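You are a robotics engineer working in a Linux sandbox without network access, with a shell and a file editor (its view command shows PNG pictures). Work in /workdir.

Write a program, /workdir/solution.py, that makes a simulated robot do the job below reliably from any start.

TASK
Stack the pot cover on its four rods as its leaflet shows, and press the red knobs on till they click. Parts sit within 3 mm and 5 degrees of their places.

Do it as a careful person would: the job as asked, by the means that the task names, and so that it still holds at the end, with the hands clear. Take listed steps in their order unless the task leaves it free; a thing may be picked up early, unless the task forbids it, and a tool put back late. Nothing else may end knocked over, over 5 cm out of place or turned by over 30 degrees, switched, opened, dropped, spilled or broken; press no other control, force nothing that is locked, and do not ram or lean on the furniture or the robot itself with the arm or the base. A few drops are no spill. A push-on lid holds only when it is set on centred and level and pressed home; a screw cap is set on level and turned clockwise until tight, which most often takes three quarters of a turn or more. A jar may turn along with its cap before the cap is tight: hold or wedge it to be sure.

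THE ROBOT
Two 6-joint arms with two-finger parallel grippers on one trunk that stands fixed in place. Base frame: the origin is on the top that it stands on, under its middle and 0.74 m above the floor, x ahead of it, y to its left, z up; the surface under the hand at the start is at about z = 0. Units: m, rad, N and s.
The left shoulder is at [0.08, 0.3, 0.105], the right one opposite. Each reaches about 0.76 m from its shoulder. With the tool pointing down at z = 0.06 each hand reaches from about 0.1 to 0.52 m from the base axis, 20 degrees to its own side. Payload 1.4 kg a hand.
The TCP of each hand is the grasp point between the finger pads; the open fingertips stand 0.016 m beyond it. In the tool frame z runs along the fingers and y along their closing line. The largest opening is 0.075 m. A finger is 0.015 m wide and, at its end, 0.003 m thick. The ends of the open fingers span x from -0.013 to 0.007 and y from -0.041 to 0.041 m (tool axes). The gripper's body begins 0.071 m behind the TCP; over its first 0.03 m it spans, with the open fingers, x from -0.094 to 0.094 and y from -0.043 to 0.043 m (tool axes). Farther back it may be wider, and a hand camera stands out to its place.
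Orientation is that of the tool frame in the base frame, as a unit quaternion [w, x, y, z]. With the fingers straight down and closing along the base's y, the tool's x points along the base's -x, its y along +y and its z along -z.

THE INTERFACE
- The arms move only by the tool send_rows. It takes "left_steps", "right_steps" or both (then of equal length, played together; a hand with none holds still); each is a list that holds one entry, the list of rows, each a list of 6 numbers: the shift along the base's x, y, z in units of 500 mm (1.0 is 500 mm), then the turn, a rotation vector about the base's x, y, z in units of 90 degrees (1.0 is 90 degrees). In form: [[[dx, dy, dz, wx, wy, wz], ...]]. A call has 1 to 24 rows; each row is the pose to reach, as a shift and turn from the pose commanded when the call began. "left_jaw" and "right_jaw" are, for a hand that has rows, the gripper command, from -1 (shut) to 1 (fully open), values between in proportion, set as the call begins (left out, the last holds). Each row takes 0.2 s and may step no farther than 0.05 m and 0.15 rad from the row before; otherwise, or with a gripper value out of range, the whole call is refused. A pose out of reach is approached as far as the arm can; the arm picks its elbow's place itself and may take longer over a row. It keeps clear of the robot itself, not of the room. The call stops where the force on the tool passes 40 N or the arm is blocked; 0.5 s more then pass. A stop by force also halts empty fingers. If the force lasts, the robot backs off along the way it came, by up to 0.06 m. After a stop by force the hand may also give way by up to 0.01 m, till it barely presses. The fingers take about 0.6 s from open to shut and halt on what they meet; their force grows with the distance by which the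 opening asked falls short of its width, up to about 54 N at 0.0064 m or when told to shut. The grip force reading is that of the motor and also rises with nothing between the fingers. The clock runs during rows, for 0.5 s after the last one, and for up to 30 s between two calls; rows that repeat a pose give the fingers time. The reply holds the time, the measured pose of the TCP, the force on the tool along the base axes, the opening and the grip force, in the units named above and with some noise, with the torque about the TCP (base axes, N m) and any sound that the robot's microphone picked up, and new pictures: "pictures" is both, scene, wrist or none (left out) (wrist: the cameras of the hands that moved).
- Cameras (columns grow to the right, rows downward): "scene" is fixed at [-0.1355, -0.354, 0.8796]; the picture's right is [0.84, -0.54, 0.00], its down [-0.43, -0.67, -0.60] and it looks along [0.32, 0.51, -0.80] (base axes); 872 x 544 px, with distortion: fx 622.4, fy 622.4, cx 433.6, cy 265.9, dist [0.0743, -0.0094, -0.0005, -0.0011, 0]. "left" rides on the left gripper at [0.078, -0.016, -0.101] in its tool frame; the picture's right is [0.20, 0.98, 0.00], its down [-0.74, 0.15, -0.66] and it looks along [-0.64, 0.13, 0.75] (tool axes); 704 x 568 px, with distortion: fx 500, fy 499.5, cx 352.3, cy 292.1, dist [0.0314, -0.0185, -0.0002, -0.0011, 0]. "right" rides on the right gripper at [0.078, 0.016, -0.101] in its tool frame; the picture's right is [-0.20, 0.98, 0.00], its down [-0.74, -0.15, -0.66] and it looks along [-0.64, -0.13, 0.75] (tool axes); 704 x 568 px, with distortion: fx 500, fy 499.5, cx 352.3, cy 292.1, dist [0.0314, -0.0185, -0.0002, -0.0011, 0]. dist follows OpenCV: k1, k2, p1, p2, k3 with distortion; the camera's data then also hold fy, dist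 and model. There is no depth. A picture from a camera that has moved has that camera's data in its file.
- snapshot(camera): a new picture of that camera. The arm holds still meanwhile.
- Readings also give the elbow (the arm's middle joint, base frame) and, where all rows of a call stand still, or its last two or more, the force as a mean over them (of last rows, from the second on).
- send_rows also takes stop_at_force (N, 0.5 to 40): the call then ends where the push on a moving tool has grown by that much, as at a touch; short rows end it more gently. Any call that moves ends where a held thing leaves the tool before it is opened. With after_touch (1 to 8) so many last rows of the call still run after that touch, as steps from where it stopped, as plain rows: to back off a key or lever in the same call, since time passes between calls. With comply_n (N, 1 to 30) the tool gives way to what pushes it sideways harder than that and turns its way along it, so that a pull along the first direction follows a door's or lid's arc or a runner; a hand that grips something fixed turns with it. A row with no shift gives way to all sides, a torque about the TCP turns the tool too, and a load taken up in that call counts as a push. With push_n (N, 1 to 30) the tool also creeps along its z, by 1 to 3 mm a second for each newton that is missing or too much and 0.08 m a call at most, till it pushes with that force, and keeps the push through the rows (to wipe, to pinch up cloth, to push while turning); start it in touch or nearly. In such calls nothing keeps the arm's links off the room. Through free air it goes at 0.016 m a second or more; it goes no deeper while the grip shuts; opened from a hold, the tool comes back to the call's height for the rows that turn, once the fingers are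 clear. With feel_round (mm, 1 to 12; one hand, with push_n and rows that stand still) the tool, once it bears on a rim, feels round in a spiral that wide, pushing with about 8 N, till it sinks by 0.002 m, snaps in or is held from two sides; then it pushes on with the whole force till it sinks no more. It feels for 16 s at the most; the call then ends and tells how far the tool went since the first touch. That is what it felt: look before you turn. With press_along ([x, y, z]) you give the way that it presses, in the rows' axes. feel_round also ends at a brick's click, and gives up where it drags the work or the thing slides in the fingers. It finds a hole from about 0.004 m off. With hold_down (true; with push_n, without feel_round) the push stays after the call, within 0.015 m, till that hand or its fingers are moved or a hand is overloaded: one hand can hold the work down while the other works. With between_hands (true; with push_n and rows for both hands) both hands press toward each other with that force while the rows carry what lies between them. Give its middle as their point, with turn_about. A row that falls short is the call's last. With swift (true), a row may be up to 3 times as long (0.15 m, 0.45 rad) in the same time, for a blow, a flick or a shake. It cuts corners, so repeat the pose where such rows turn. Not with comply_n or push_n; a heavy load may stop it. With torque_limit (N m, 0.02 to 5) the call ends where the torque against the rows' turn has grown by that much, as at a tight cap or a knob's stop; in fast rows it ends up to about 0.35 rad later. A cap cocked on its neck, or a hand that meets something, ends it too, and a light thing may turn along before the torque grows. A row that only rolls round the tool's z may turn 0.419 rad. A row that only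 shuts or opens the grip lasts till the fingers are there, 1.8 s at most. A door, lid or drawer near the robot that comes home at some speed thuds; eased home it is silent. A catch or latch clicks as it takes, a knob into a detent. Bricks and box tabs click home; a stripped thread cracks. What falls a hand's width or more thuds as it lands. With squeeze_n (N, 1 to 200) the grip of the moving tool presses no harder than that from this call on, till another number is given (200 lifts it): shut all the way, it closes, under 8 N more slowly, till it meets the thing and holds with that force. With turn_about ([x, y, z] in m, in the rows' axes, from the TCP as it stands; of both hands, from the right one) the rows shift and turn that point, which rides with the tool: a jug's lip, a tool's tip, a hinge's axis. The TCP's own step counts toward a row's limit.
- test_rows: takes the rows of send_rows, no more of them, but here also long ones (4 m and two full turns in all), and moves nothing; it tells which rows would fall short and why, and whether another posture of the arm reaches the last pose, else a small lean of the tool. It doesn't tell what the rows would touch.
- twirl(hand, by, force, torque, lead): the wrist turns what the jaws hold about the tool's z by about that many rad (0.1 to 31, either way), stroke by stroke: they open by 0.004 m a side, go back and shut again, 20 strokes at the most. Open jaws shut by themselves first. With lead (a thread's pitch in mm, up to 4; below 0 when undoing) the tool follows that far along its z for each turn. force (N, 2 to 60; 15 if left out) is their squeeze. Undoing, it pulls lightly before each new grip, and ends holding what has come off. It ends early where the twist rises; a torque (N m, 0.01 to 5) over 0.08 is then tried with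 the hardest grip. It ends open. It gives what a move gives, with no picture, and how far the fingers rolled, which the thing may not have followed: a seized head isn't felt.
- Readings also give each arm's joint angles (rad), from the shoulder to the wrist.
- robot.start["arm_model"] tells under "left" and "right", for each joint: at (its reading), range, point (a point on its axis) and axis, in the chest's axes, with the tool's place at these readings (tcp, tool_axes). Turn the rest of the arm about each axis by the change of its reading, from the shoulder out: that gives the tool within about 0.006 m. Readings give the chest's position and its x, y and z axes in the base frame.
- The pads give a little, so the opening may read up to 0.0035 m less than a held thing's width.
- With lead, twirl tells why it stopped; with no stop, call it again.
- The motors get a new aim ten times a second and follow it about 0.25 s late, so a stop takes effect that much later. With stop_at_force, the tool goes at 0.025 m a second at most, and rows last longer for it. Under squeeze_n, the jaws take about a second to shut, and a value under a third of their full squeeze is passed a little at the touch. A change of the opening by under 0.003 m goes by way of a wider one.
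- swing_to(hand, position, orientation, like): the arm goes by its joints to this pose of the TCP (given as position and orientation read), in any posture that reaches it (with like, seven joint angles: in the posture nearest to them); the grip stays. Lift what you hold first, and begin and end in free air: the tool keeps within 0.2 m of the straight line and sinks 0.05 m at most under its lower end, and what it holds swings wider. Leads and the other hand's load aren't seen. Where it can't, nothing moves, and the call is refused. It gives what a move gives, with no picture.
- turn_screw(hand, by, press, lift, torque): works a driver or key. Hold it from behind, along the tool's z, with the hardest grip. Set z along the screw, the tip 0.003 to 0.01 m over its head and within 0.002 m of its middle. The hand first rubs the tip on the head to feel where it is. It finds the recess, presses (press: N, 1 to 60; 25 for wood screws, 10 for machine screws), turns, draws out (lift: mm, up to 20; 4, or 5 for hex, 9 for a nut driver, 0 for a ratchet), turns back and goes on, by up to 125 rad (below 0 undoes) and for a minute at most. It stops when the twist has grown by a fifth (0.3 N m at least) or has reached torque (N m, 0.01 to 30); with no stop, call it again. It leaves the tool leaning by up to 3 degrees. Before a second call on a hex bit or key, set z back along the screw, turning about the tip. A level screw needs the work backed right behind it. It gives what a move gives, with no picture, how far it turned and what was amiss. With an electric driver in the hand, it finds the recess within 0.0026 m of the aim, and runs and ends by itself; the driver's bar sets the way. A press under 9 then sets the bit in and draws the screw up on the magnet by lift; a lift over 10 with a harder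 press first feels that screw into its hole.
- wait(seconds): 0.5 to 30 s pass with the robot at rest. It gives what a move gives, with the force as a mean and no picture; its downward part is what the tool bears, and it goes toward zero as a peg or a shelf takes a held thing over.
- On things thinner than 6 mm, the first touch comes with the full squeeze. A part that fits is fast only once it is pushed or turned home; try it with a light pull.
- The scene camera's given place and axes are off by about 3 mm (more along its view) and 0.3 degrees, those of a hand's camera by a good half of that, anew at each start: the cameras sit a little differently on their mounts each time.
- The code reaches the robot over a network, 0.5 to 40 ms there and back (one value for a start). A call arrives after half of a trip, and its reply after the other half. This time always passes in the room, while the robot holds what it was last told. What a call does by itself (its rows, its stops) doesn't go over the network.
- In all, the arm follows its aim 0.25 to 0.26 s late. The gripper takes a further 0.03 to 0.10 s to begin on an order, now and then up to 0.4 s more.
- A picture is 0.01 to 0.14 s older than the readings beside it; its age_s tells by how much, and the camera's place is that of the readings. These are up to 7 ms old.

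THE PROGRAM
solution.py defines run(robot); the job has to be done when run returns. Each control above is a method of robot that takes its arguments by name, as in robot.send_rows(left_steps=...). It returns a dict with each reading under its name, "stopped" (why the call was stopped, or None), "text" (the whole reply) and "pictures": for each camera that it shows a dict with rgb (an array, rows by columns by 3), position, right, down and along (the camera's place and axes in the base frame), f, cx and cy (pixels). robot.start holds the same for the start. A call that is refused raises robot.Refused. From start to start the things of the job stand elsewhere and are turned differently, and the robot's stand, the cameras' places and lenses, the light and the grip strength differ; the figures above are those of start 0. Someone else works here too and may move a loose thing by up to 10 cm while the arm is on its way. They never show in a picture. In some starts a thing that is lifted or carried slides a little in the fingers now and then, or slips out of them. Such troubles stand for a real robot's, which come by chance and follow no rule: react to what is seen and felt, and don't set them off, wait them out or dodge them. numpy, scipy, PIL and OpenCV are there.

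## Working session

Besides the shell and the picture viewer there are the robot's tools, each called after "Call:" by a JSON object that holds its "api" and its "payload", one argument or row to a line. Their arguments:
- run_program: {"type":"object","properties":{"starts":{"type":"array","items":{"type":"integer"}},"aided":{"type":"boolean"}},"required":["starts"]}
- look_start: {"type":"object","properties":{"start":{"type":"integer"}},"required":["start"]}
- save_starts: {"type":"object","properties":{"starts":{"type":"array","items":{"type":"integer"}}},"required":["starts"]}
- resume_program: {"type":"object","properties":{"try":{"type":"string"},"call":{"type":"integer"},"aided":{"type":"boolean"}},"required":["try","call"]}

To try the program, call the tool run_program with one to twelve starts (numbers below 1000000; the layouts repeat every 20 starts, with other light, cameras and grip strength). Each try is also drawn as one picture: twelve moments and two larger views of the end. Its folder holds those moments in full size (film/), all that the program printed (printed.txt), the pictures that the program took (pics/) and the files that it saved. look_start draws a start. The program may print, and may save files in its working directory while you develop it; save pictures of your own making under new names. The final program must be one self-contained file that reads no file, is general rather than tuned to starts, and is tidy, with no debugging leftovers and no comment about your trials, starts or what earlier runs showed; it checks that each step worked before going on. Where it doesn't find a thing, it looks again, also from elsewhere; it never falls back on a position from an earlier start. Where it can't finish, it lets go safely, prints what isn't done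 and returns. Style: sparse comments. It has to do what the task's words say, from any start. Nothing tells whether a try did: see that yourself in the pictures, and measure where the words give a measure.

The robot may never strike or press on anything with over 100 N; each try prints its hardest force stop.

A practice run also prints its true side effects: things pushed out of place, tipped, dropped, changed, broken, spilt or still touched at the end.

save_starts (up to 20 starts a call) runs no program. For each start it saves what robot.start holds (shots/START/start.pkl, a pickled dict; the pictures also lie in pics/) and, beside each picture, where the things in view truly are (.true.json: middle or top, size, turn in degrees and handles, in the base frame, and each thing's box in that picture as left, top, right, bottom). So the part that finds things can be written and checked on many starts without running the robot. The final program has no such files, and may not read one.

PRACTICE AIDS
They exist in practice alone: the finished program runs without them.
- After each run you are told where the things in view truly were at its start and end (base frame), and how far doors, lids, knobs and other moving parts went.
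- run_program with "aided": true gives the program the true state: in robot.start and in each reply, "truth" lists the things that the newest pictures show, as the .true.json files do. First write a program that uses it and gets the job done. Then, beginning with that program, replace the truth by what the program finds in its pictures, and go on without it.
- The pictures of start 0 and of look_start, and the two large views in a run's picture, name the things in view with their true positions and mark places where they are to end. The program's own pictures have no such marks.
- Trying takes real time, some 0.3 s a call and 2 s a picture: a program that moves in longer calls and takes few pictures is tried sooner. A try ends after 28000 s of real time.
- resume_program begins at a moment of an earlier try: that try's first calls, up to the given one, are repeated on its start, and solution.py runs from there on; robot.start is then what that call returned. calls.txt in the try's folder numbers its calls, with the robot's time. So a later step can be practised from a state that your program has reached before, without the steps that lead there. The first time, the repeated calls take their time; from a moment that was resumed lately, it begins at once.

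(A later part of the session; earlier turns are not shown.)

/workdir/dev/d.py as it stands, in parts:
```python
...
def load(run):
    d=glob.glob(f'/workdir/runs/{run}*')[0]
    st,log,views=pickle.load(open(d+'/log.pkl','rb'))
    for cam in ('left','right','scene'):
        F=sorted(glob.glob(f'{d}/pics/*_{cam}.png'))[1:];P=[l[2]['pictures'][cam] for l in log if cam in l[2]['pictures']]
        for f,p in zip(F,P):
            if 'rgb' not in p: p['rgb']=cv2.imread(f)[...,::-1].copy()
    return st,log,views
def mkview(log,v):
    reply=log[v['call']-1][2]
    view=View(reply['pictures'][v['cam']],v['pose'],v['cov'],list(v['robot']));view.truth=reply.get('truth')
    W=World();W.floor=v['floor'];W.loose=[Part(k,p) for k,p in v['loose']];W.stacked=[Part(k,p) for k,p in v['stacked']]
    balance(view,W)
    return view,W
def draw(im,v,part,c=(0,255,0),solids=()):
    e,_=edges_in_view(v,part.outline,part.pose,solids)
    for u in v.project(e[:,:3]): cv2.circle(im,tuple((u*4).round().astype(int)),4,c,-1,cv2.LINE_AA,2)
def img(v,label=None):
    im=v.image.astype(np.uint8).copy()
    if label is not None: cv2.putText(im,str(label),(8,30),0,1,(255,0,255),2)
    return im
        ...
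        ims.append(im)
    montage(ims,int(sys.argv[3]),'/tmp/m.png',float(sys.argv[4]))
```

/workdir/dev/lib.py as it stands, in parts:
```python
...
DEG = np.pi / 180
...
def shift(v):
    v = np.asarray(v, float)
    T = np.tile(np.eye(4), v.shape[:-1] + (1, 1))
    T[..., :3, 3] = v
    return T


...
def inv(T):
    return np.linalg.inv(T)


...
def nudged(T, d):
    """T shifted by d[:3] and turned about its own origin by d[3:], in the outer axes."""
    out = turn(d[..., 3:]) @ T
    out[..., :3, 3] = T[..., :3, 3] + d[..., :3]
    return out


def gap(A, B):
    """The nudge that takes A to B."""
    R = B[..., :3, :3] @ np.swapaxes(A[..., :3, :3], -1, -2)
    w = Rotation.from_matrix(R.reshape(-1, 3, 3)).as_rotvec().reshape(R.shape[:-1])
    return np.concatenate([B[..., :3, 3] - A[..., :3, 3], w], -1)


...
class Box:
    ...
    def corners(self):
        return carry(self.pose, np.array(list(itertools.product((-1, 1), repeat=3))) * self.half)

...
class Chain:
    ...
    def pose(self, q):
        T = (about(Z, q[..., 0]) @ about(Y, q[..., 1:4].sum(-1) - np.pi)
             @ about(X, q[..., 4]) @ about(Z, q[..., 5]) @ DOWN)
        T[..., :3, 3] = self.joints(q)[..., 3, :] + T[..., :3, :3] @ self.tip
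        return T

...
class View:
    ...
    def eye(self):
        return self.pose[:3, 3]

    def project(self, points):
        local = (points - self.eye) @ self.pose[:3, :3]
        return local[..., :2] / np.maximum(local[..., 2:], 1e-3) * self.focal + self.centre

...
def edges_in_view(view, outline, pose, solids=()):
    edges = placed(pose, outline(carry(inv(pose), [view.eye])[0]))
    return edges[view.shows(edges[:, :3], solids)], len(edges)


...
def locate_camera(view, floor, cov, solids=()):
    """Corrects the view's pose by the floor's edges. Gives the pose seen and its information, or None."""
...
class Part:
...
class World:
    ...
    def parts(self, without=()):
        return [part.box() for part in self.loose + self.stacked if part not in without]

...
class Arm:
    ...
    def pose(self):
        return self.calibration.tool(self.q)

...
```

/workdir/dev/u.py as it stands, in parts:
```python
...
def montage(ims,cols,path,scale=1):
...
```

```bash
cd /workdir && cat src/40_floor.py src/30_view.py; grep "look" runs/014_start48/trace.txt | head -48 | cut -c1-100
```

```text
# ---------------------------------------------------------------- the cover's floor

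def flat_edges():
    near, far, top = BRACKET
    edges = [segment([s * GROOVE, -FLOOR_HALF, FLOOR_TOP], [s * GROOVE, FLOOR_HALF, FLOOR_TOP], 26, DARK_LINE)
             for s in (-1, 1)]
    for c, d in zip(CORNERS, np.roll(CORNERS, 1, 0)):
        edges.append(segment([*c * FLOOR_HALF, FLOOR_TOP], [*d * FLOOR_HALF, FLOOR_TOP], 30))
        edges.append(segment([*BOARD_MIDDLE + c * BOARD_HALF, BOARD_TOP],
                             [*BOARD_MIDDLE + d * BOARD_HALF, BOARD_TOP], 90 if c[0] == d[0] else 40))
        for way in (1, -1):
            a, b, e = (c * np.array(p)[::way] for p in ([far, far], [far, near], [FLOOR_HALF + 0.002, near]))
            edges += [segment([*a, top], [*b, top], 6), segment([*b, top], [*e, top], 2)]
    return np.vstack(edges)


FLAT_EDGES = flat_edges()
FLOOR_BOX = Box.spanning([-FLOOR_HALF, -FLOOR_HALF, -0.05], [FLOOR_HALF, FLOOR_HALF, FLOOR_TOP])
ROD_BOXES = [Box.spanning([*c * ROD_SPAN - ROD_RADIUS, 0], [*c * ROD_SPAN + ROD_RADIUS, ROD_TOP])
             for c in CORNERS]
FLOOR_SOLIDS = np.array([box.corners() for box in [FLOOR_BOX] + ROD_BOXES])


def floor_outline(eye):
    edges = [FLAT_EDGES[~hidden_by(FLOOR_SOLIDS, eye, FLAT_EDGES[:, :3])]]
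    for c in CORNERS * ROD_SPAN:
        toward = unit(eye[:2] - c)
        s = min(ROD_RADIUS / np.linalg.norm(eye[:2] - c), 0.99)
        for side in (-1, 1):
            e = c + ROD_RADIUS * (s * toward + side * np.sqrt(1 - s * s) * toward[::-1] * [-1, 1])
            edges.append(segment([*e, FLOOR_TOP + 0.003], [*e, ROD_TOP - 0.005], 22))
        edges.append(ring([*c, ROD_TOP], ROD_TIP_RADIUS, 8))
    return np.vstack(edges)


class Plan:
    """A grid over the table, to lay pictures flat on."""

    def __init__(self, cell, low=(0.0, -0.72), high=(0.66, 0.72)):
        self.cell, self.low = cell, np.array(low)
        axes = [np.arange(a, b, cell) for a, b in zip(low, high)]
        self.xy = np.stack(np.meshgrid(*axes, indexing='ij'), -1)

    def flatten(self, view, image, z):
        points = np.dstack([self.xy, np.full(self.xy.shape[:2], z)])
        return sample(image, view.project(points)), view.frames(points, 3)

    def along(self, values, offsets):
        """For each cell, the mean of the values at these offsets from it."""
        cells = np.round(np.asarray(offsets) / self.cell).astype(int)
        r = np.abs(cells).max()
        padded = np.pad(values, r)
        h, w = values.shape
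        return sum(padded[r + i:r + i + h, r + j:r + j + w] for i, j in cells) / len(cells)


def find_floor(view):
    """Looks for a light square on a dark board on a light table. Gives the evidence for it and its pose."""
    plan = Plan(0.004)
    red = cv2.GaussianBlur(np.log(view.image[..., 0] + 10), (0, 0), 1.0)
    layers = []
    for z, middle, half, way in ((FLOOR_TOP, 0, FLOOR_HALF, -1), (BOARD_TOP, BOARD_MIDDLE, BOARD_HALF, 1)):
        flat, inside = plan.flatten(view, red, z)
        slope = np.stack(np.gradient(cv2.GaussianBlur(flat, (0, 0), 1.0)), -1) * inside[..., None]
        layers.append((way * slope, middle, half))
    found = []
    for yaw in np.arange(-24, 25, 2) * DEG:
        R = about(Z, yaw)[:2, :2]
        score = 0
        for slope, middle, half in layers:
            for c, d in zip(CORNERS, np.roll(CORNERS, 1, 0)):
                rise = np.clip(slope @ (R @ (c + d) / 2) / 0.12, -0.3, 1)
                score = score + plan.along(rise, (middle + np.linspace(c, d, 24) * half) @ R.T)
        best = np.unravel_index(score.argmax(), score.shape)
        found.append((score[best], shift([*plan.xy[best], 0]) @ about(Z, yaw)))
    cov = np.diag([0.01, 0.01, 0.003, 0.003, 0.003, 0.03]) ** 2
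    fits = [Fit([view], floor_outline, pose, pose, cov + view.doubt(pose[:3, 3]),
                np.maximum(np.array([10, 7, 5, 3, 2, 1]) * view.scale(pose[:3, 3]) / 1000, 2))
            for _, pose in sorted(found, key=lambda f: -f[0])[:3]]
    best = max(fits, key=lambda fit: fit.match)
    floor = shift([*best.pose[:2, 3], 0]) @ about(Z, np.arctan2(best.pose[1, 0], best.pose[0, 0]))
    return (best.match - 0.3) * best.count, floor


def locate_camera(view, floor, cov, solids=()):
    """Corrects the view's pose by the floor's edges. Gives the pose seen and its information, or None."""
    expected = view.pose
    frame = inv(expected) @ floor

    def outline(eye):
        eye = carry(inv(frame), [eye])[0]
        edges = floor_outline(eye)
        covered = hidden_by(solids, carry(floor, [eye])[0], carry(floor, edges[:, :3]), 0.001)
        return placed(frame, edges[~covered])

    edges, _ = edges_in_view(view, outline, expected)
    if len(edges) < 60:
        return None
    depth = np.median(np.linalg.norm(edges[:, :3] - view.eye, axis=1))
    doubt = view.focal[0] * np.sqrt(np.trace(cov[3:, 3:]) + np.trace(cov[:3, :3]) / depth ** 2)
    starts, reaches = [expected], (5, 3, 2, 2)
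    if doubt > 3:
        axis, found = expected[:3, 2], []
        rolls = int(2.5 * np.sqrt(axis @ cov[3:, 3:] @ axis) / 0.03)
        for roll in np.arange(-rolls, rolls + 1) * 0.03:
            rolled = nudged(expected, np.r_[0, 0, 0, roll * axis])
            edges, _ = edges_in_view(view, outline, rolled)
            middle = view.project(edges[:, :3]).mean(0)
            for score, move in view.best_shifts(edges, min(2.5 * doubt + 6, 110)):
                swing = np.cross(view.rays(middle), view.rays(middle + move))
                found.append((score, nudged(rolled, np.r_[0, 0, 0, swing])))
        starts += [pose for _, pose in sorted(found, key=lambda f: -f[0])[:4 if rolls else 1]]
        reaches = (14, 10, 8, 6, 4, 3, 2, 2) if rolls else (8, 6, 4, 3, 2, 2)
    fit = max((Fit([view], outline, start, expected, 2 * cov, reaches) for start in starts),
              key=lambda f: f.match)
    view.match = fit.match  # DBG
    if fit.match < 0.42 or fit.count < 60:
        return None
    view.pose = expected @ inv(fit.pose) @ expected
    unbiased = np.linalg.solve(fit.information + np.eye(6), fit.pull)
    return nudged(view.pose, -unbiased), fit.information
# ---------------------------------------------------------------- pictures and edge fitting

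STEP, DARK_LINE, RED_STEP = range(3)


def given_pose(picture):
    u, _, v = np.linalg.svd(np.array([picture['right'], picture['down'], picture['along']]).T)
    T = shift(picture['position'])
    T[:3, :3] = u @ v
    return T


def sample(image, uv, method=cv2.INTER_LINEAR):
    flat = np.clip(uv, -1e4, 1e4).astype(np.float32).reshape(-1, 2)
    padded = np.pad(flat, ((0, 512 - len(flat) % 512), (0, 0))).reshape(-1, 512, 2)
    out = cv2.remap(image, padded, None, method, borderMode=cv2.BORDER_REPLICATE)
    return out.reshape((-1,) + image.shape[2:])[:len(flat)].reshape(uv.shape[:-1] + image.shape[2:])


class View:
    """An undistorted picture, its camera's pose and the robot's solids that stand in the way."""

    def __init__(self, picture, pose, cov, robot):
        self.focal = np.array([picture['f'], picture.get('fy', picture['f'])])
        self.centre = np.array([picture['cx'], picture['cy']])
        rgb = np.asarray(picture['rgb'], np.uint8)
        self.size = np.array(rgb.shape[1::-1])
        K = np.array([[self.focal[0], 0, self.centre[0]], [0, self.focal[1], self.centre[1]], [0, 0, 1]])
        dist = np.array(picture.get('dist', np.zeros(5)), float)
        maps = cv2.initUndistortRectifyMap(K, dist, None, K, rgb.shape[1::-1], cv2.CV_32FC1)
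        flat = cv2.remap(rgb.astype(np.float32), *maps, cv2.INTER_CUBIC, borderMode=cv2.BORDER_REPLICATE)
        self.image = cv2.GaussianBlur(np.clip(flat, 0, 255), (0, 0), 0.7)
        self.colours = self.image
        self.given = given_pose(picture)
        self.pose = self.given if pose is None else pose
        self.cov, self.robot = cov, robot
        self._directions = None

    @property
    def eye(self):
        return self.pose[:3, 3]

    def project(self, points):
        local = (points - self.eye) @ self.pose[:3, :3]
        return local[..., :2] / np.maximum(local[..., 2:], 1e-3) * self.focal + self.centre

    def rays(self, uv):
        xy = (np.asarray(uv, float) - self.centre) / self.focal
        return unit(np.concatenate([xy, np.ones_like(xy[..., :1])], -1) @ self.pose[:3, :3].T)

    def at_height(self, uv, z):
        ray = self.rays(uv)
        return self.eye + ray * (z - self.eye[2]) / np.minimum(ray[..., 2:], -1e-3)

    def scale(self, point):
        """Pixels per metre at a point."""
        return self.focal[0] / max((point - self.eye) @ self.pose[:3, 2], 0.03)

    def doubt(self, point):
        """Covariance that the camera's uncertain pose lends to a thing at a point."""
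        lever = np.eye(6)
        lever[:3, 3:] = np.cross(np.eye(3), point - self.eye).T
        return lever @ self.cov @ lever.T

    def frames(self, points, border=5):
        uv = self.project(points)
        ahead = (points - self.eye) @ self.pose[:3, 2] > 0.02
        return ahead & ((uv > border) & (uv < self.size - 1 - border)).all(-1)

    def shows(self, points, solids=(), pad=0.002):
        seen = self.frames(points)
        seen[seen] = ~hidden_by(self.robot, self.eye, points[seen], pad)
        seen[seen] = ~hidden_by(solids, self.eye, points[seen])
        return seen

    def normals(self, edges):
        uv = self.project(edges[:, :3])
        along = unit(self.project(edges[:, :3] + 1e-4 * edges[:, 3:6]) - uv)
        return uv, along[:, ::-1] * [1, -1]

    def directions(self):
        """For eight directions, how near each pixel of the halved picture is to such an edge."""
        if self._directions is None:
            small = np.sqrt(cv2.pyrDown(self.image) + 10)
            gx, gy = (cv2.Sobel(small, cv2.CV_32F, *d) / 8 for d in ((1, 0), (0, 1)))
            xx, yy, xy = (gx * gx).sum(2), (gy * gy).sum(2), (gx * gy).sum(2)
            power = xx + yy + 1e-6
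            maps = []
            for a in np.arange(8) * np.pi / 8:
                c, s = np.cos(a), np.sin(a)
                share = (c * c * xx + s * s * yy + 2 * c * s * xy) / power
                edge = (share ** 6 * power / (power + 0.08)).astype(np.float32)
                maps.append(cv2.GaussianBlur(edge, (0, 0), 1.3) - cv2.blur(edge, (21, 21)) / 2)
            self._directions = np.array(maps)
        return self._directions

    def best_shifts(self, edges, reach, count=3):
        """The shifts in the picture, up to reach pixels, that lay the edges best on its own."""
        uv, normal = self.normals(edges)
        r = int(reach / 2) + 1
        maps = np.pad(self.directions(), ((0, 0), (r, r), (r, r)))
        way = np.round(np.arctan2(normal[:, 1], normal[:, 0]) / (np.pi / 8)).astype(int) % 8
        score = np.zeros((2 * r + 1, 2 * r + 1), np.float32)
        for k, (u, v) in zip(way, np.round(uv / 2).astype(int)):
            score += maps[k, v:v + 2 * r + 1, u:u + 2 * r + 1]
        peaks = np.argwhere(score == ndimage.maximum_filter(score, 5))
        found = [(score[v, u] / len(edges), 2.0 * np.array([u - r, v - r])) for v, u in peaks]
        return sorted(found, key=lambda f: -f[0])[:count]

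    def probe(self, edges, reach):
        """Across each edge point: the pixel, the normal, and the offset and strength of the edge found."""
        uv, normal = self.normals(edges)
        s = np.arange(-np.ceil(reach) - 4, np.ceil(reach) + 4.01, 0.5)
        across = uv[:, None] + normal[:, None] * s[:, None]
        along = (normal[:, ::-1] * [1, -1])[:, None]
        profile = sum(sample(self.image, across + k * along, cv2.INTER_CUBIC) for k in (-1, 0, 1)) / 3
        step = np.pad(np.linalg.norm(profile[:, 2:] - profile[:, :-2], axis=2), ((0, 0), (1, 1)))
        line = 10 * ndimage.gaussian_filter1d(profile.sum(2), 3, axis=1, order=2)
        redness = (profile[..., 0] - profile[..., 1]) / (profile[..., 0] + profile[..., 1] + 30)
        change = ndimage.gaussian_filter1d(redness, 3, axis=1, order=1) ** 2
        e = np.choose(edges[:, 6:7].astype(int), [step, line, step * change / (change + 0.007 ** 2)])
        peak = (e >= np.roll(e, 1, 1)) & (e >= np.roll(e, -1, 1)) & (np.abs(s) <= reach)
        merit = np.sqrt(np.maximum(e, 0)) * peak * np.exp(-0.5 * (s / reach) ** 2)
        i, j = np.arange(len(e)), merit.argmax(1).clip(1, len(s) - 2)
        a, b, c = e[i, j - 1], e[i, j], e[i, j + 1]
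        offset = s[j] + np.clip(0.25 * (a - c) / np.minimum(a - 2 * b + c, -1e-6), -0.5, 0.5)
        return uv, normal, offset, np.where(merit[i, j] > 0, b, 0)


def segment(a, b, count, kind=STEP):
    """Edge points as rows of place, direction and kind."""
    a, b = np.array(a, float), np.array(b, float)
    f = (np.arange(count)[:, None] + 0.5) / count
    return np.hstack([a + f * (b - a), np.tile(np.r_[unit(b - a), kind], (count, 1))])


def ring(middle, radius, count):
    a = np.arange(count) * 2 * np.pi / count
    c, s, o = np.cos(a), np.sin(a), 0 * a
    return np.hstack([middle + radius * np.c_[c, s, o], np.c_[-s, c, o, o + STEP]])


def placed(pose, edges):
    return np.hstack([carry(pose, edges[:, :3]), edges[:, 3:6] @ pose[:3, :3].T, edges[:, 6:]])


def edges_in_view(view, outline, pose, solids=()):
    edges = placed(pose, outline(carry(inv(pose), [view.eye])[0]))
    return edges[view.shows(edges[:, :3], solids)], len(edges)


class Fit:
    """A thing's pose fitted to its edges. outline(eye) gives them in the thing's own frame."""

    def __init__(self, views, outline, pose, prior, cov, reaches, solids=()):
        self.match = self.share = self.count = 0
        self.information = np.zeros((6, 6))
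        self.pull = np.zeros(6)
        self.pose = pose
        belief = inv(cov)
        for reach in reaches:
            slopes, offsets, strengths, total = [], [], [], 0
            for view in views:
                edges, count = edges_in_view(view, outline, self.pose, solids)
                total += count
                if len(edges) < 4:
                    continue
                uv, normal, offset, strength = view.probe(edges, reach)
                moved = view.project(edges[:, None, :3] + 1e-5 * np.eye(3)) - uv[:, None]
                slope = np.einsum('nij,nj->ni', moved, normal) / 1e-5
                slopes.append(np.hstack([slope, np.cross(edges[:, :3] - self.pose[:3, 3], slope)]))
                offsets.append(offset)
                strengths.append(strength)
            if not slopes:
                self.match = self.share = self.count = 0
                return
            slope, offset, strength = map(np.concatenate, (slopes, offsets, strengths))
            clear = strength ** 2 / (strength ** 2 + 50)
            home, d = gap(self.pose, prior), np.zeros(6)
            for width in np.array([0.7, 0.45, 0.3, 0.22, 0.22]) * reach:
                miss = offset - slope @ d
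                weight = clear / (1 + (miss / width) ** 2) ** 2 / (2.5 * width) ** 2
                self.information = slope.T @ (slope * weight[:, None])
                d = np.linalg.solve(self.information + belief, slope.T @ (weight * offset) + belief @ home)
            miss = offset - slope @ d
            self.pose = nudged(self.pose, d)
            self.pull = slope.T @ (weight * miss)
            self.match = np.mean(clear * np.exp(-0.5 * (miss / 0.7) ** 2))
            self.count = len(miss)
            self.share = len(miss) / total
[6 t=14]   look 0 left True 0.43 [ -0.6   8.    4.8 -23.9 -40.2   6.4]
[9 t=25]   look 1 left True 0.74 [-14.3  -4.6  -0.2 -26.5 -21.3   2.7]
[12 t=36]   look 2 left False 0.4 [0. 0. 0. 0. 0. 0.]
[15 t=45]   look 3 left True 0.7 [-2.7  1.5 -0.6 -2.8 -6.9  1.6]
[18 t=55]   look 4 left True 0.48 [-2.1 -2.5  0.8 -2.1  1.4  0.3]
[21 t=65]   look 5 right True 0.6 [  3.   -1.7   2.4   3.6 -23.2 -64.3]
[24 t=76]   look 6 right True 0.72 [-12.    6.4  -3.2  21.7 -11.3  -2.8]
[27 t=88]   look 7 right True 0.56 [-2.6  0.6  1.   1.2 -9.5  4.7]
[29 t=94]   look 8 right True 0.7 [-1.2  0.4  0.  -0.2 -4.5  0.9]
[31 t=103]   look 9 right False 0 [0. 0. 0. 0. 0. 0.]
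[33 t=109]   look 10 right False 0 [0. 0. 0. 0. 0. 0.]
[39 t=118]   look 11 right False 0.33 [0. 0. 0. 0. 0. 0.]
[41 t=121]   look 12 right False 0.34 [0. 0. 0. 0. 0. 0.]
[43 t=123]   look 13 right False 0.32 [0. 0. 0. 0. 0. 0.]
[48 t=128]   look 14 right False 0.35 [0. 0. 0. 0. 0. 0.]
[50 t=130]   look 15 right False 0.34 [0. 0. 0. 0. 0. 0.]
[57 t=136]   look 16 right False 0.26 [0. 0. 0. 0. 0. 0.]
[59 t=138]   look 17 right False 0.26 [0. 0. 0. 0. 0. 0.]
[66 t=149]   look 18 right True 0.43 [ 0.   0.4 -0.4  7.5 -1.4  0.8]
[68 t=156]   look 19 right False 0 [0. 0. 0. 0. 0. 0.]
[70 t=160]   look 20 right False 0 [0. 0. 0. 0. 0. 0.]
[76 t=171]   look 21 right True 0.56 [ 0.4  0.2  0.4  1.1 -1.4 -0.6]
[78 t=174]   look 22 right True 0.56 [-0.3 -0.   0.1 -0.4  1.4  1.2]
[80 t=176]   look 23 right True 0.51 [-0.2  0.1  0.3 -0.6  0.7  0.9]
[86 t=182]   look 24 right True 0.55 [ 0.1 -0.1  0.2 -0.5 -1.5 -0.9]
[88 t=184]   look 25 right True 0.53 [-0.2  0.1  0.3 -0.5  0.7  1.3]
[93 t=189]   look 26 right True 0.55 [-0.2  0.   0.1 -0.4  0.9  0.6]
[95 t=192]   look 27 right True 0.54 [-0.1  0.   0.2 -0.4  0.2  0.4]
[101 t=203]   look 28 right True 0.47 [ 0.1  0.   0.  -0.1 -1.3 -1.2]
[103 t=208]   look 29 right False 0 [0. 0. 0. 0. 0. 0.]
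[105 t=215]   look 30 right False 0 [0. 0. 0. 0. 0. 0.]
[111 t=222]   look 31 right False 0.41 [0. 0. 0. 0. 0. 0.]
[113 t=226]   look 32 right True 0.62 [ 0.1  0.2  0.1 -0.3 -2.2  0.4]
[115 t=227]   look 33 right True 0.64 [ 0.2 -0.   0.1  0.7 -2.  -0.1]
[120 t=235]   look 34 right True 0.47 [ 0.3  0.   0.1 -0.3 -2.5  0.1]
[123 t=242]   look 35 left False 0 [0. 0. 0. 0. 0. 0.]
[125 t=246]   look 36 left False 0 [0. 0. 0. 0. 0. 0.]
[131 t=255]   look 37 left True 0.45 [-0.7 -1.   0.   0.9  2.  -0.3]
[133 t=262]   look 38 left False 0.17 [0. 0. 0. 0. 0. 0.]
[135 t=268]   look 39 left False 0 [0. 0. 0. 0. 0. 0.]
[140 t=273]   look 40 left False 0.3 [0. 0. 0. 0. 0. 0.]
[142 t=276]   look 41 left False 0 [0. 0. 0. 0. 0. 0.]
[150 t=284]   look 42 left False 0.24 [0. 0. 0. 0. 0. 0.]
[152 t=290]   look 43 left False 0 [0. 0. 0. 0. 0. 0.]
[159 t=303]   look 44 left False 0.25 [0. 0. 0. 0. 0. 0.]
[161 t=307]   look 45 left False 0 [0. 0. 0. 0. 0. 0.]
[163 t=313]   look 46 left False 0 [0. 0. 0. 0. 0. 0.]
[169 t=326]   look 47 left False 0.35 [0. 0. 0. 0. 0. 0.]
```

```bash
cd /workdir/dev && cat > tfl.py <<'E'
from d import *
st,log,views=load(sys.argv[1]);ims=[]
for i in eval(sys.argv[2]):
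    v,W=mkview(log,views[i]);im=img(v,i)
    solids=[b.corners() for b in W.parts()]
    e,_=edges_in_view(v,floor_outline,W.floor,solids)
    for u in v.project(e[:,:3]): cv2.circle(im,tuple((u*4).round().astype(int)),4,(0,255,255),-1,cv2.LINE_AA,2)
    if views[i]['held']: v.robot.pop();draw(im,v,Part(views[i]['held'][0],v.pose@inv(views[i]['mount'])@views[i]['held'][1]))
    ims.append(im)
montage(ims,int(sys.argv[3]),'/tmp/m.png',float(sys.argv[4]))
E
python3 tfl.py 014_start48 "[2,5,11,13,19,38]" 3 0.9
```

```text
(no output)
```

View /tmp/m.png

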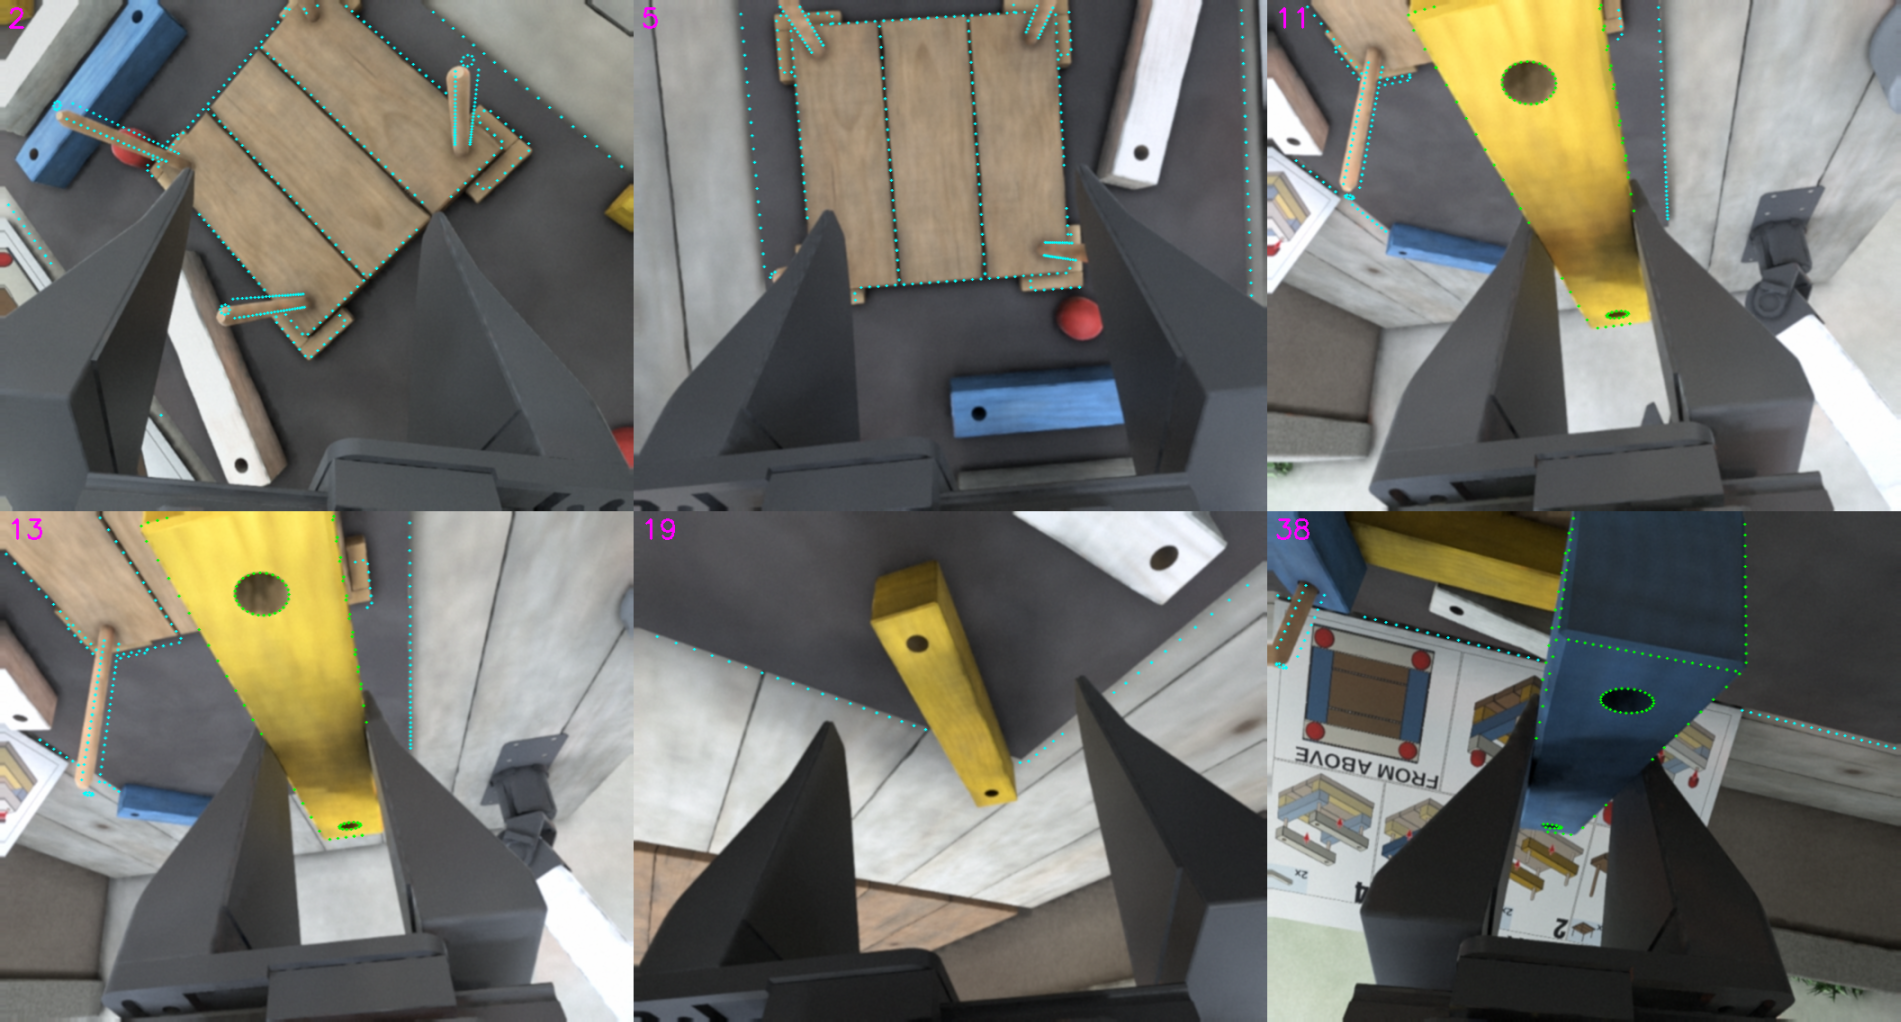

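```bash
cd /workdir/dev && cat > /tmp/a.py <<'E'
import sys;sys.path.insert(0,'/workdir/dev')
from d import *
import os
for run in sorted(os.listdir('/workdir/runs')):
    if not run.startswith(('014','012','011')): continue
    st,log,views=pickle.load(open(f'/workdir/runs/{run}/log.pkl','rb'))
    last=None;out=[]
    for c,r in enumerate([st]+[l[2] for l in log]):
        for t in r.get('truth') or []:
            if 'floor' in t['name']:
                s=(t['centre'],t['yaw'],t['tilt'],t['foot_top_z'])
                if s!=last: out.append((c,)+s)
                last=s
    print(run,out[:1],len(out),views[0]['floor'][:2,3].round(4),round(np.arctan2(views[0]['floor'][1,0],views[0]['floor'][0,0])/DEG,2))
    if '48' in run: print(out[:12]);print([t for t in st['truth'] if 'slat' not in t['name'] and 'knob' not in t['name']])
E
python3 /tmp/a.py; cat ../src/20_kin.py | sed -n 70,135p
```

```text
011_start30 [(0, [0.315, -0.15, 0.071], -90.0, 0, [0.012, 0.131])] 1 [ 0.308  -0.1466] 0.23
011_start34 [(0, [0.315, -0.15, 0.071], -90.0, 0, [0.012, 0.131])] 2 [ 0.3146 -0.1505] -0.14
011_start37 [(0, [0.315, -0.15, 0.071], -90.0, 0, [0.012, 0.131])] 1 [ 0.3166 -0.1488] 0.12
011_start45 [(0, [0.315, -0.1, 0.071], -90.0, 0, [0.012, 0.131])] 1 [ 0.3181 -0.103 ] -0.11
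012_start21 [(0, [0.315, -0.15, 0.071], -90.0, 0, [0.012, 0.131])] 1 [ 0.3175 -0.1451] 0.24
012_start22 [(0, [0.315, 0.15, 0.071], -90.0, 0, [0.012, 0.131])] 1 [0.313  0.1467] -0.08
012_start23 [(0, [0.315, -0.15, 0.071], -90.0, 0, [0.012, 0.131])] 1 [ 0.3181 -0.149 ] 0.02
012_start24 [(0, [0.315, -0.05, 0.071], -90.0, 0, [0.012, 0.131])] 1 [ 0.315  -0.0488] -0.14
012_start26 [(0, [0.315, -0.15, 0.071], -90.0, 0, [0.012, 0.131])] 2 [ 0.3121 -0.1446] 0.21
012_start29 [(0, [0.315, -0.1, 0.071], -90.0, 0, [0.012, 0.131])] 1 [ 0.3165 -0.0991] -0.15
012_start33 [(0, [0.315, -0.15, 0.071], -90.0, 0, [0.012, 0.131])] 1 [ 0.3107 -0.1522] -0.22
012_start34 [(0, [0.315, -0.15, 0.071], -90.0, 0, [0.012, 0.131])] 1 [ 0.3145 -0.1505] -0.15
014_start22 [(0, [0.315, 0.15, 0.071], -90.0, 0, [0.012, 0.131])] 1 [0.313  0.1467] -0.08
014_start32 [(0, [0.315, -0.15, 0.071], -90.0, 0, [0.012, 0.131])] 1 [ 0.3197 -0.1495] 0.33
014_start35 [(0, [0.315, 0.15, 0.071], -90.0, 0, [0.012, 0.131])] 17 [0.3153 0.1518] 0.03
014_start38 [(0, [0.315, -0.05, 0.071], -90.0, 0, [0.012, 0.131])] 1 [ 0.3108 -0.0443] -0.12
014_start39 [(0, [0.315, -0.05, 0.071], -90.0, 0, [0.012, 0.131])] 1 [ 0.3201 -0.0447] 0.11
014_start40 [(0, [0.315, 0.15, 0.071], -90.0, 0, [0.012, 0.131])] 1 [0.3145 0.1521] 0.02
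014_start44 [(0, [0.315, -0.05, 0.071], -90.0, 0, [0.012, 0.131])] 1 [ 0.3127 -0.0482] 0.13
014_start47 [(0, [0.315, 0.25, 0.071], -90.0, 0, [0.012, 0.131])] 1 [0.3165 0.2543] 0.12
014_start48 [(0, [0.315, -0.15, 0.071], -90.0, 0, [0.012, 0.131])] 15 [ 0.3206 -0.144 ] 0.5
[(0, [0.315, -0.15, 0.071], -90.0, 0, [0.012, 0.131]), (97, [0.315, -0.149, 0.071], -90.0, 0, [0.012, 0.131]), (147, [0.315, -0.15, 0.071], -90.0, 0, [0.012, 0.131]), (166, [0.315, -0.149, 0.071], -90.0, 0, [0.012, 0.131]), (167, [0.314, -0.149, 0.071], -90.0, 0, [0.012, 0.131]), (170, [0.312, -0.149, 0.074], -90.0, 2, [0.012, 0.136]), (173, [0.312, -0.149, 0.075], -90.0, 3, [0.012, 0.138]), (178, [0.312, -0.149, 0.075], -90.0, 2, [0.012, 0.138]), (180, [0.312, -0.149, 0.075], -90.0, 2, [0.012, 0.137]), (184, [0.312, -0.148, 0.076], -90.0, 3, [0.012, 0.14]), (185, [0.312, -0.148, 0.076], -90.0, 2, [0.012, 0.139]), (186, [0.312, -0.148, 0.076], -90.0, 3, [0.012, 0.139])]
[{'name': 'pot cover floor', 'centre': [0.315, -0.15, 0.071], 'size': [0.16, 0.16, 0.119], 'yaw': -90.0, 'tilt': 0, 'foot_top_z': [0.012, 0.131]}, {'name': 'pot cover leaflet', 'centre': [0.636, -0.123, 0.133], 'size': [0.42, 0.193, 0.265], 'yaw': -89.0, 'tilt': 0, 'foot_top_z': [0.0, 0.265]}]
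014_start51 [(0, [0.315, 0.05, 0.071], -90.0, 0, [0.012, 0.131])] 1 [0.3178 0.0518] -0.35
014_start56 [(0, [0.315, 0.0, 0.071], -90.0, 0, [0.012, 0.131])] 1 [0.3151 0.0019] 0.08
014_start57 [(0, [0.315, -0.15, 0.071], -90.0, 0, [0.012, 0.131])] 1 [ 0.3179 -0.1523] -0.19

    SPREAD = np.r_[[0.012, 0.015, 0.018, 0.04, 0.045, 0.07], [0.001, 0.03, 0.04, 0.1, 0.1, 0.05],
                   [0.008] * 3, [0.008, 0.008, 0.01], [0.002] * 3, [0.004] * 3]
    SCATTER = np.diag(np.r_[[0.0002] * 3, [0.001] * 3] ** 2)

    def __init__(self, chain):
        self.chain = chain
        self.values = np.zeros(len(self.SPREAD))
        self.cov = np.diag(self.SPREAD ** 2)
        self.mounts = []
        self.given_mount = np.eye(4)
        self.sights = []

    def note_mount(self, mount):
        self.mounts.append(mount)
        self.given_mount = nudged(mount, gap(mount, np.array(self.mounts)).mean(0))

    def tool(self, q, values=None):
        v = self.values if values is None else values
        joints = self.chain.joints(q)
        T = self.chain.pose(q)
        weight = joints[..., 3, :] + 0.05 * T[..., :3, 2] + 0.01 * T[..., :3, 0]
        frame = about(Z, q[..., 0]) @ about(Y, q[..., 1:4].sum(-1) - np.pi)
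        axes = np.stack([frame[..., :3, 1]] * 3 + [frame[..., :3, 0], -T[..., :3, 2]], -2)
        lever = np.cross(axes, weight[..., None, :] - joints[..., [0, 1, 2, 3, 3], :])[..., 2]
        load = np.concatenate([0 * q[..., :1], -lever], -1)
        true = self.chain.pose(q + v[..., :6] + v[..., 6:12] * load)
        return nudged(shift(self.chain.base), v[..., 12:18]) @ shift(-self.chain.base) @ true

    def mount(self, values=None):
        return nudged(self.given_mount, (self.values if values is None else values)[..., 18:24])

    def camera(self, given):
        """True poses of the camera for its given ones, and their derivatives by the values."""
        q = self.chain.solve(given @ inv(self.given_mount))[0][..., None, :]
        v = self.values + np.vstack([0 * self.values, 1e-5 * np.eye(len(self.values))])
        T = self.tool(q, v) @ self.mount(v)
        slope = gap(T[..., :1, :, :], T[..., 1:, :, :]) / 1e-5
        return T[..., 0, :, :], np.swapaxes(slope, -1, -2)

    def expect(self, given):
        pose, slope = self.camera(given)
        return pose, slope @ self.cov @ slope.T + self.SCATTER

    def learn(self, given, seen, information):
        weight = inv(inv(information + np.eye(6)) + self.SCATTER)
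        self.sights.append((given, seen, weight))
        given, seen, weight = map(np.array, zip(*self.sights))
        trust = np.ones(len(given))
        for step in range(4):
            pose, slope = self.camera(given)
            miss = gap(pose, seen)
            if step:
                trust = 1 / (1 + np.einsum('ni,nij,nj->n', miss, weight, miss) / 20)
            lifted = np.swapaxes(slope, 1, 2) @ weight * trust[:, None, None]
            self.cov = inv((lifted @ slope).sum(0) + np.diag(self.SPREAD ** -2))
            pull = np.einsum('nij,nj->i', lifted, miss) - self.values / self.SPREAD ** 2
            self.values = self.values + self.cov @ pull

    def solve(self, true, passes=2):
        """Joint readings at which the tool truly has these poses, and the room to the limits."""
        wanted, room = self.chain.solve(true)
        q = wanted - self.values[:6]
        for _ in range(passes):
            q = q + np.clip(wanted - self.chain.solve(self.tool(q))[0], -0.2, 0.2)
        return q, np.minimum(room, np.minimum(q - self.chain.limits[0], self.chain.limits[1] - q).min(-1))
```

```bash
cd /workdir/dev && cat ../runs/014_start48/pics/000_left.json; echo; cat ../runs/014_start48/pics/000_right.json; echo; cat ../runs/014_start47/pics/000_right.json; cat > /tmp/a.py <<'E'
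import sys;sys.path.insert(0,'/workdir/dev')
from d import *
st,log,views=load('014_start48');ims=[]
for i in (0,1,2,3,4,5,6,7,8):
    v,W=mkview(log,views[i]);im=img(v,i)
    solids=[b.corners() for b in W.parts()]
    e,_=edges_in_view(v,floor_outline,W.floor,solids)
    for u in v.project(e[:,:3]): cv2.circle(im,tuple((u*4).round().astype(int)),4,(0,255,255),-1,cv2.LINE_AA,2)
    p0=v.pose.copy();rng=np.random.default_rng(0);best=(0,None)
    for k in range(25):
        c=W.floor[:3,3]+[0,0,.028]
        v.pose=shift(c)@nudged(np.eye(4),np.r_[0,0,rng.normal()*.003,rng.normal(size=2)*.03,0]*(k>0))@shift(-c)@p0
        r=locate_camera(v,W.floor,np.diag([.01]*3+[.03]*3)**2,solids)
        if v.match>best[0]: best=(v.match,v.pose.copy())
    v.pose=best[1];print(i,round(best[0],2),(gap(p0,v.pose)*1000).round(1))
    e,_=edges_in_view(v,floor_outline,W.floor,solids)
    for u in v.project(e[:,:3]): cv2.circle(im,tuple((u*4).round().astype(int)),4,(255,0,0),-1,cv2.LINE_AA,2)
    ims.append(im)
montage(ims,3,'/tmp/m.png',0.9)
E
python3 /tmp/a.py
```

```text
{"position": [0.3201, 0.2813, 0.2373], "right": [-0.2037, 0.979, -0.0015], "down": [0.741, 0.1551, 0.6533], "along": [0.6399, 0.132, -0.7571], "f": 500.0, "cx": 352.3, "cy": 292.1, "fy": 499.5, "dist": [0.0314, -0.0185, -0.0002, -0.0011, 0], "model": "radial", "age_s": 0.019}
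{"position": [0.3207, -0.2832, 0.2313], "right": [0.1936, 0.9811, 0.0031], "down": [0.7465, -0.1494, 0.6485], "along": [0.6367, -0.1233, -0.7612], "f": 500.0, "cx": 352.3, "cy": 292.1, "fy": 499.5, "dist": [0.0314, -0.0185, -0.0002, -0.0011, 0], "model": "radial", "age_s": 0.027}
{"position": [0.3202, -0.2819, 0.2313], "right": [0.2057, 0.9786, 0.0018], "down": [0.7369, -0.156, 0.6577], "along": [0.6439, -0.134, -0.7533], "f": 500.0, "cx": 352.3, "cy": 292.1, "fy": 499.5, "dist": [0.0314, -0.0185, -0.0002, -0.0011, 0], "model": "radial", "age_s": 0.049}0 0.73 [-13.7  -1.3  -3.    1.1 -35.5  16.3]
1 0.75 [-0.1 -0.  -0.  -0.  -0.5 -0.1]
2 0.76 [-10.2   0.8   0.7  -6.9 -29.8   5.8]
3 0.81 [-1.3  0.5  0.6  0.5 -6.2 -0.9]
4 0.75 [ -9.2  -0.7  -4.1   0.3 -28.6   4. ]
5 0.66 [ -3.7   1.3   0.7  -4.4 -12.9  -0.8]
6 0.73 [-0.1  0.1  0.  -0.1 -0.1 -0.4]
7 0.69 [ -2.2   0.5  -2.   -2.7 -10.6   0.4]
8 0.73 [-0.3  0.   0.3 -0.5 -0.1  0.9]
```

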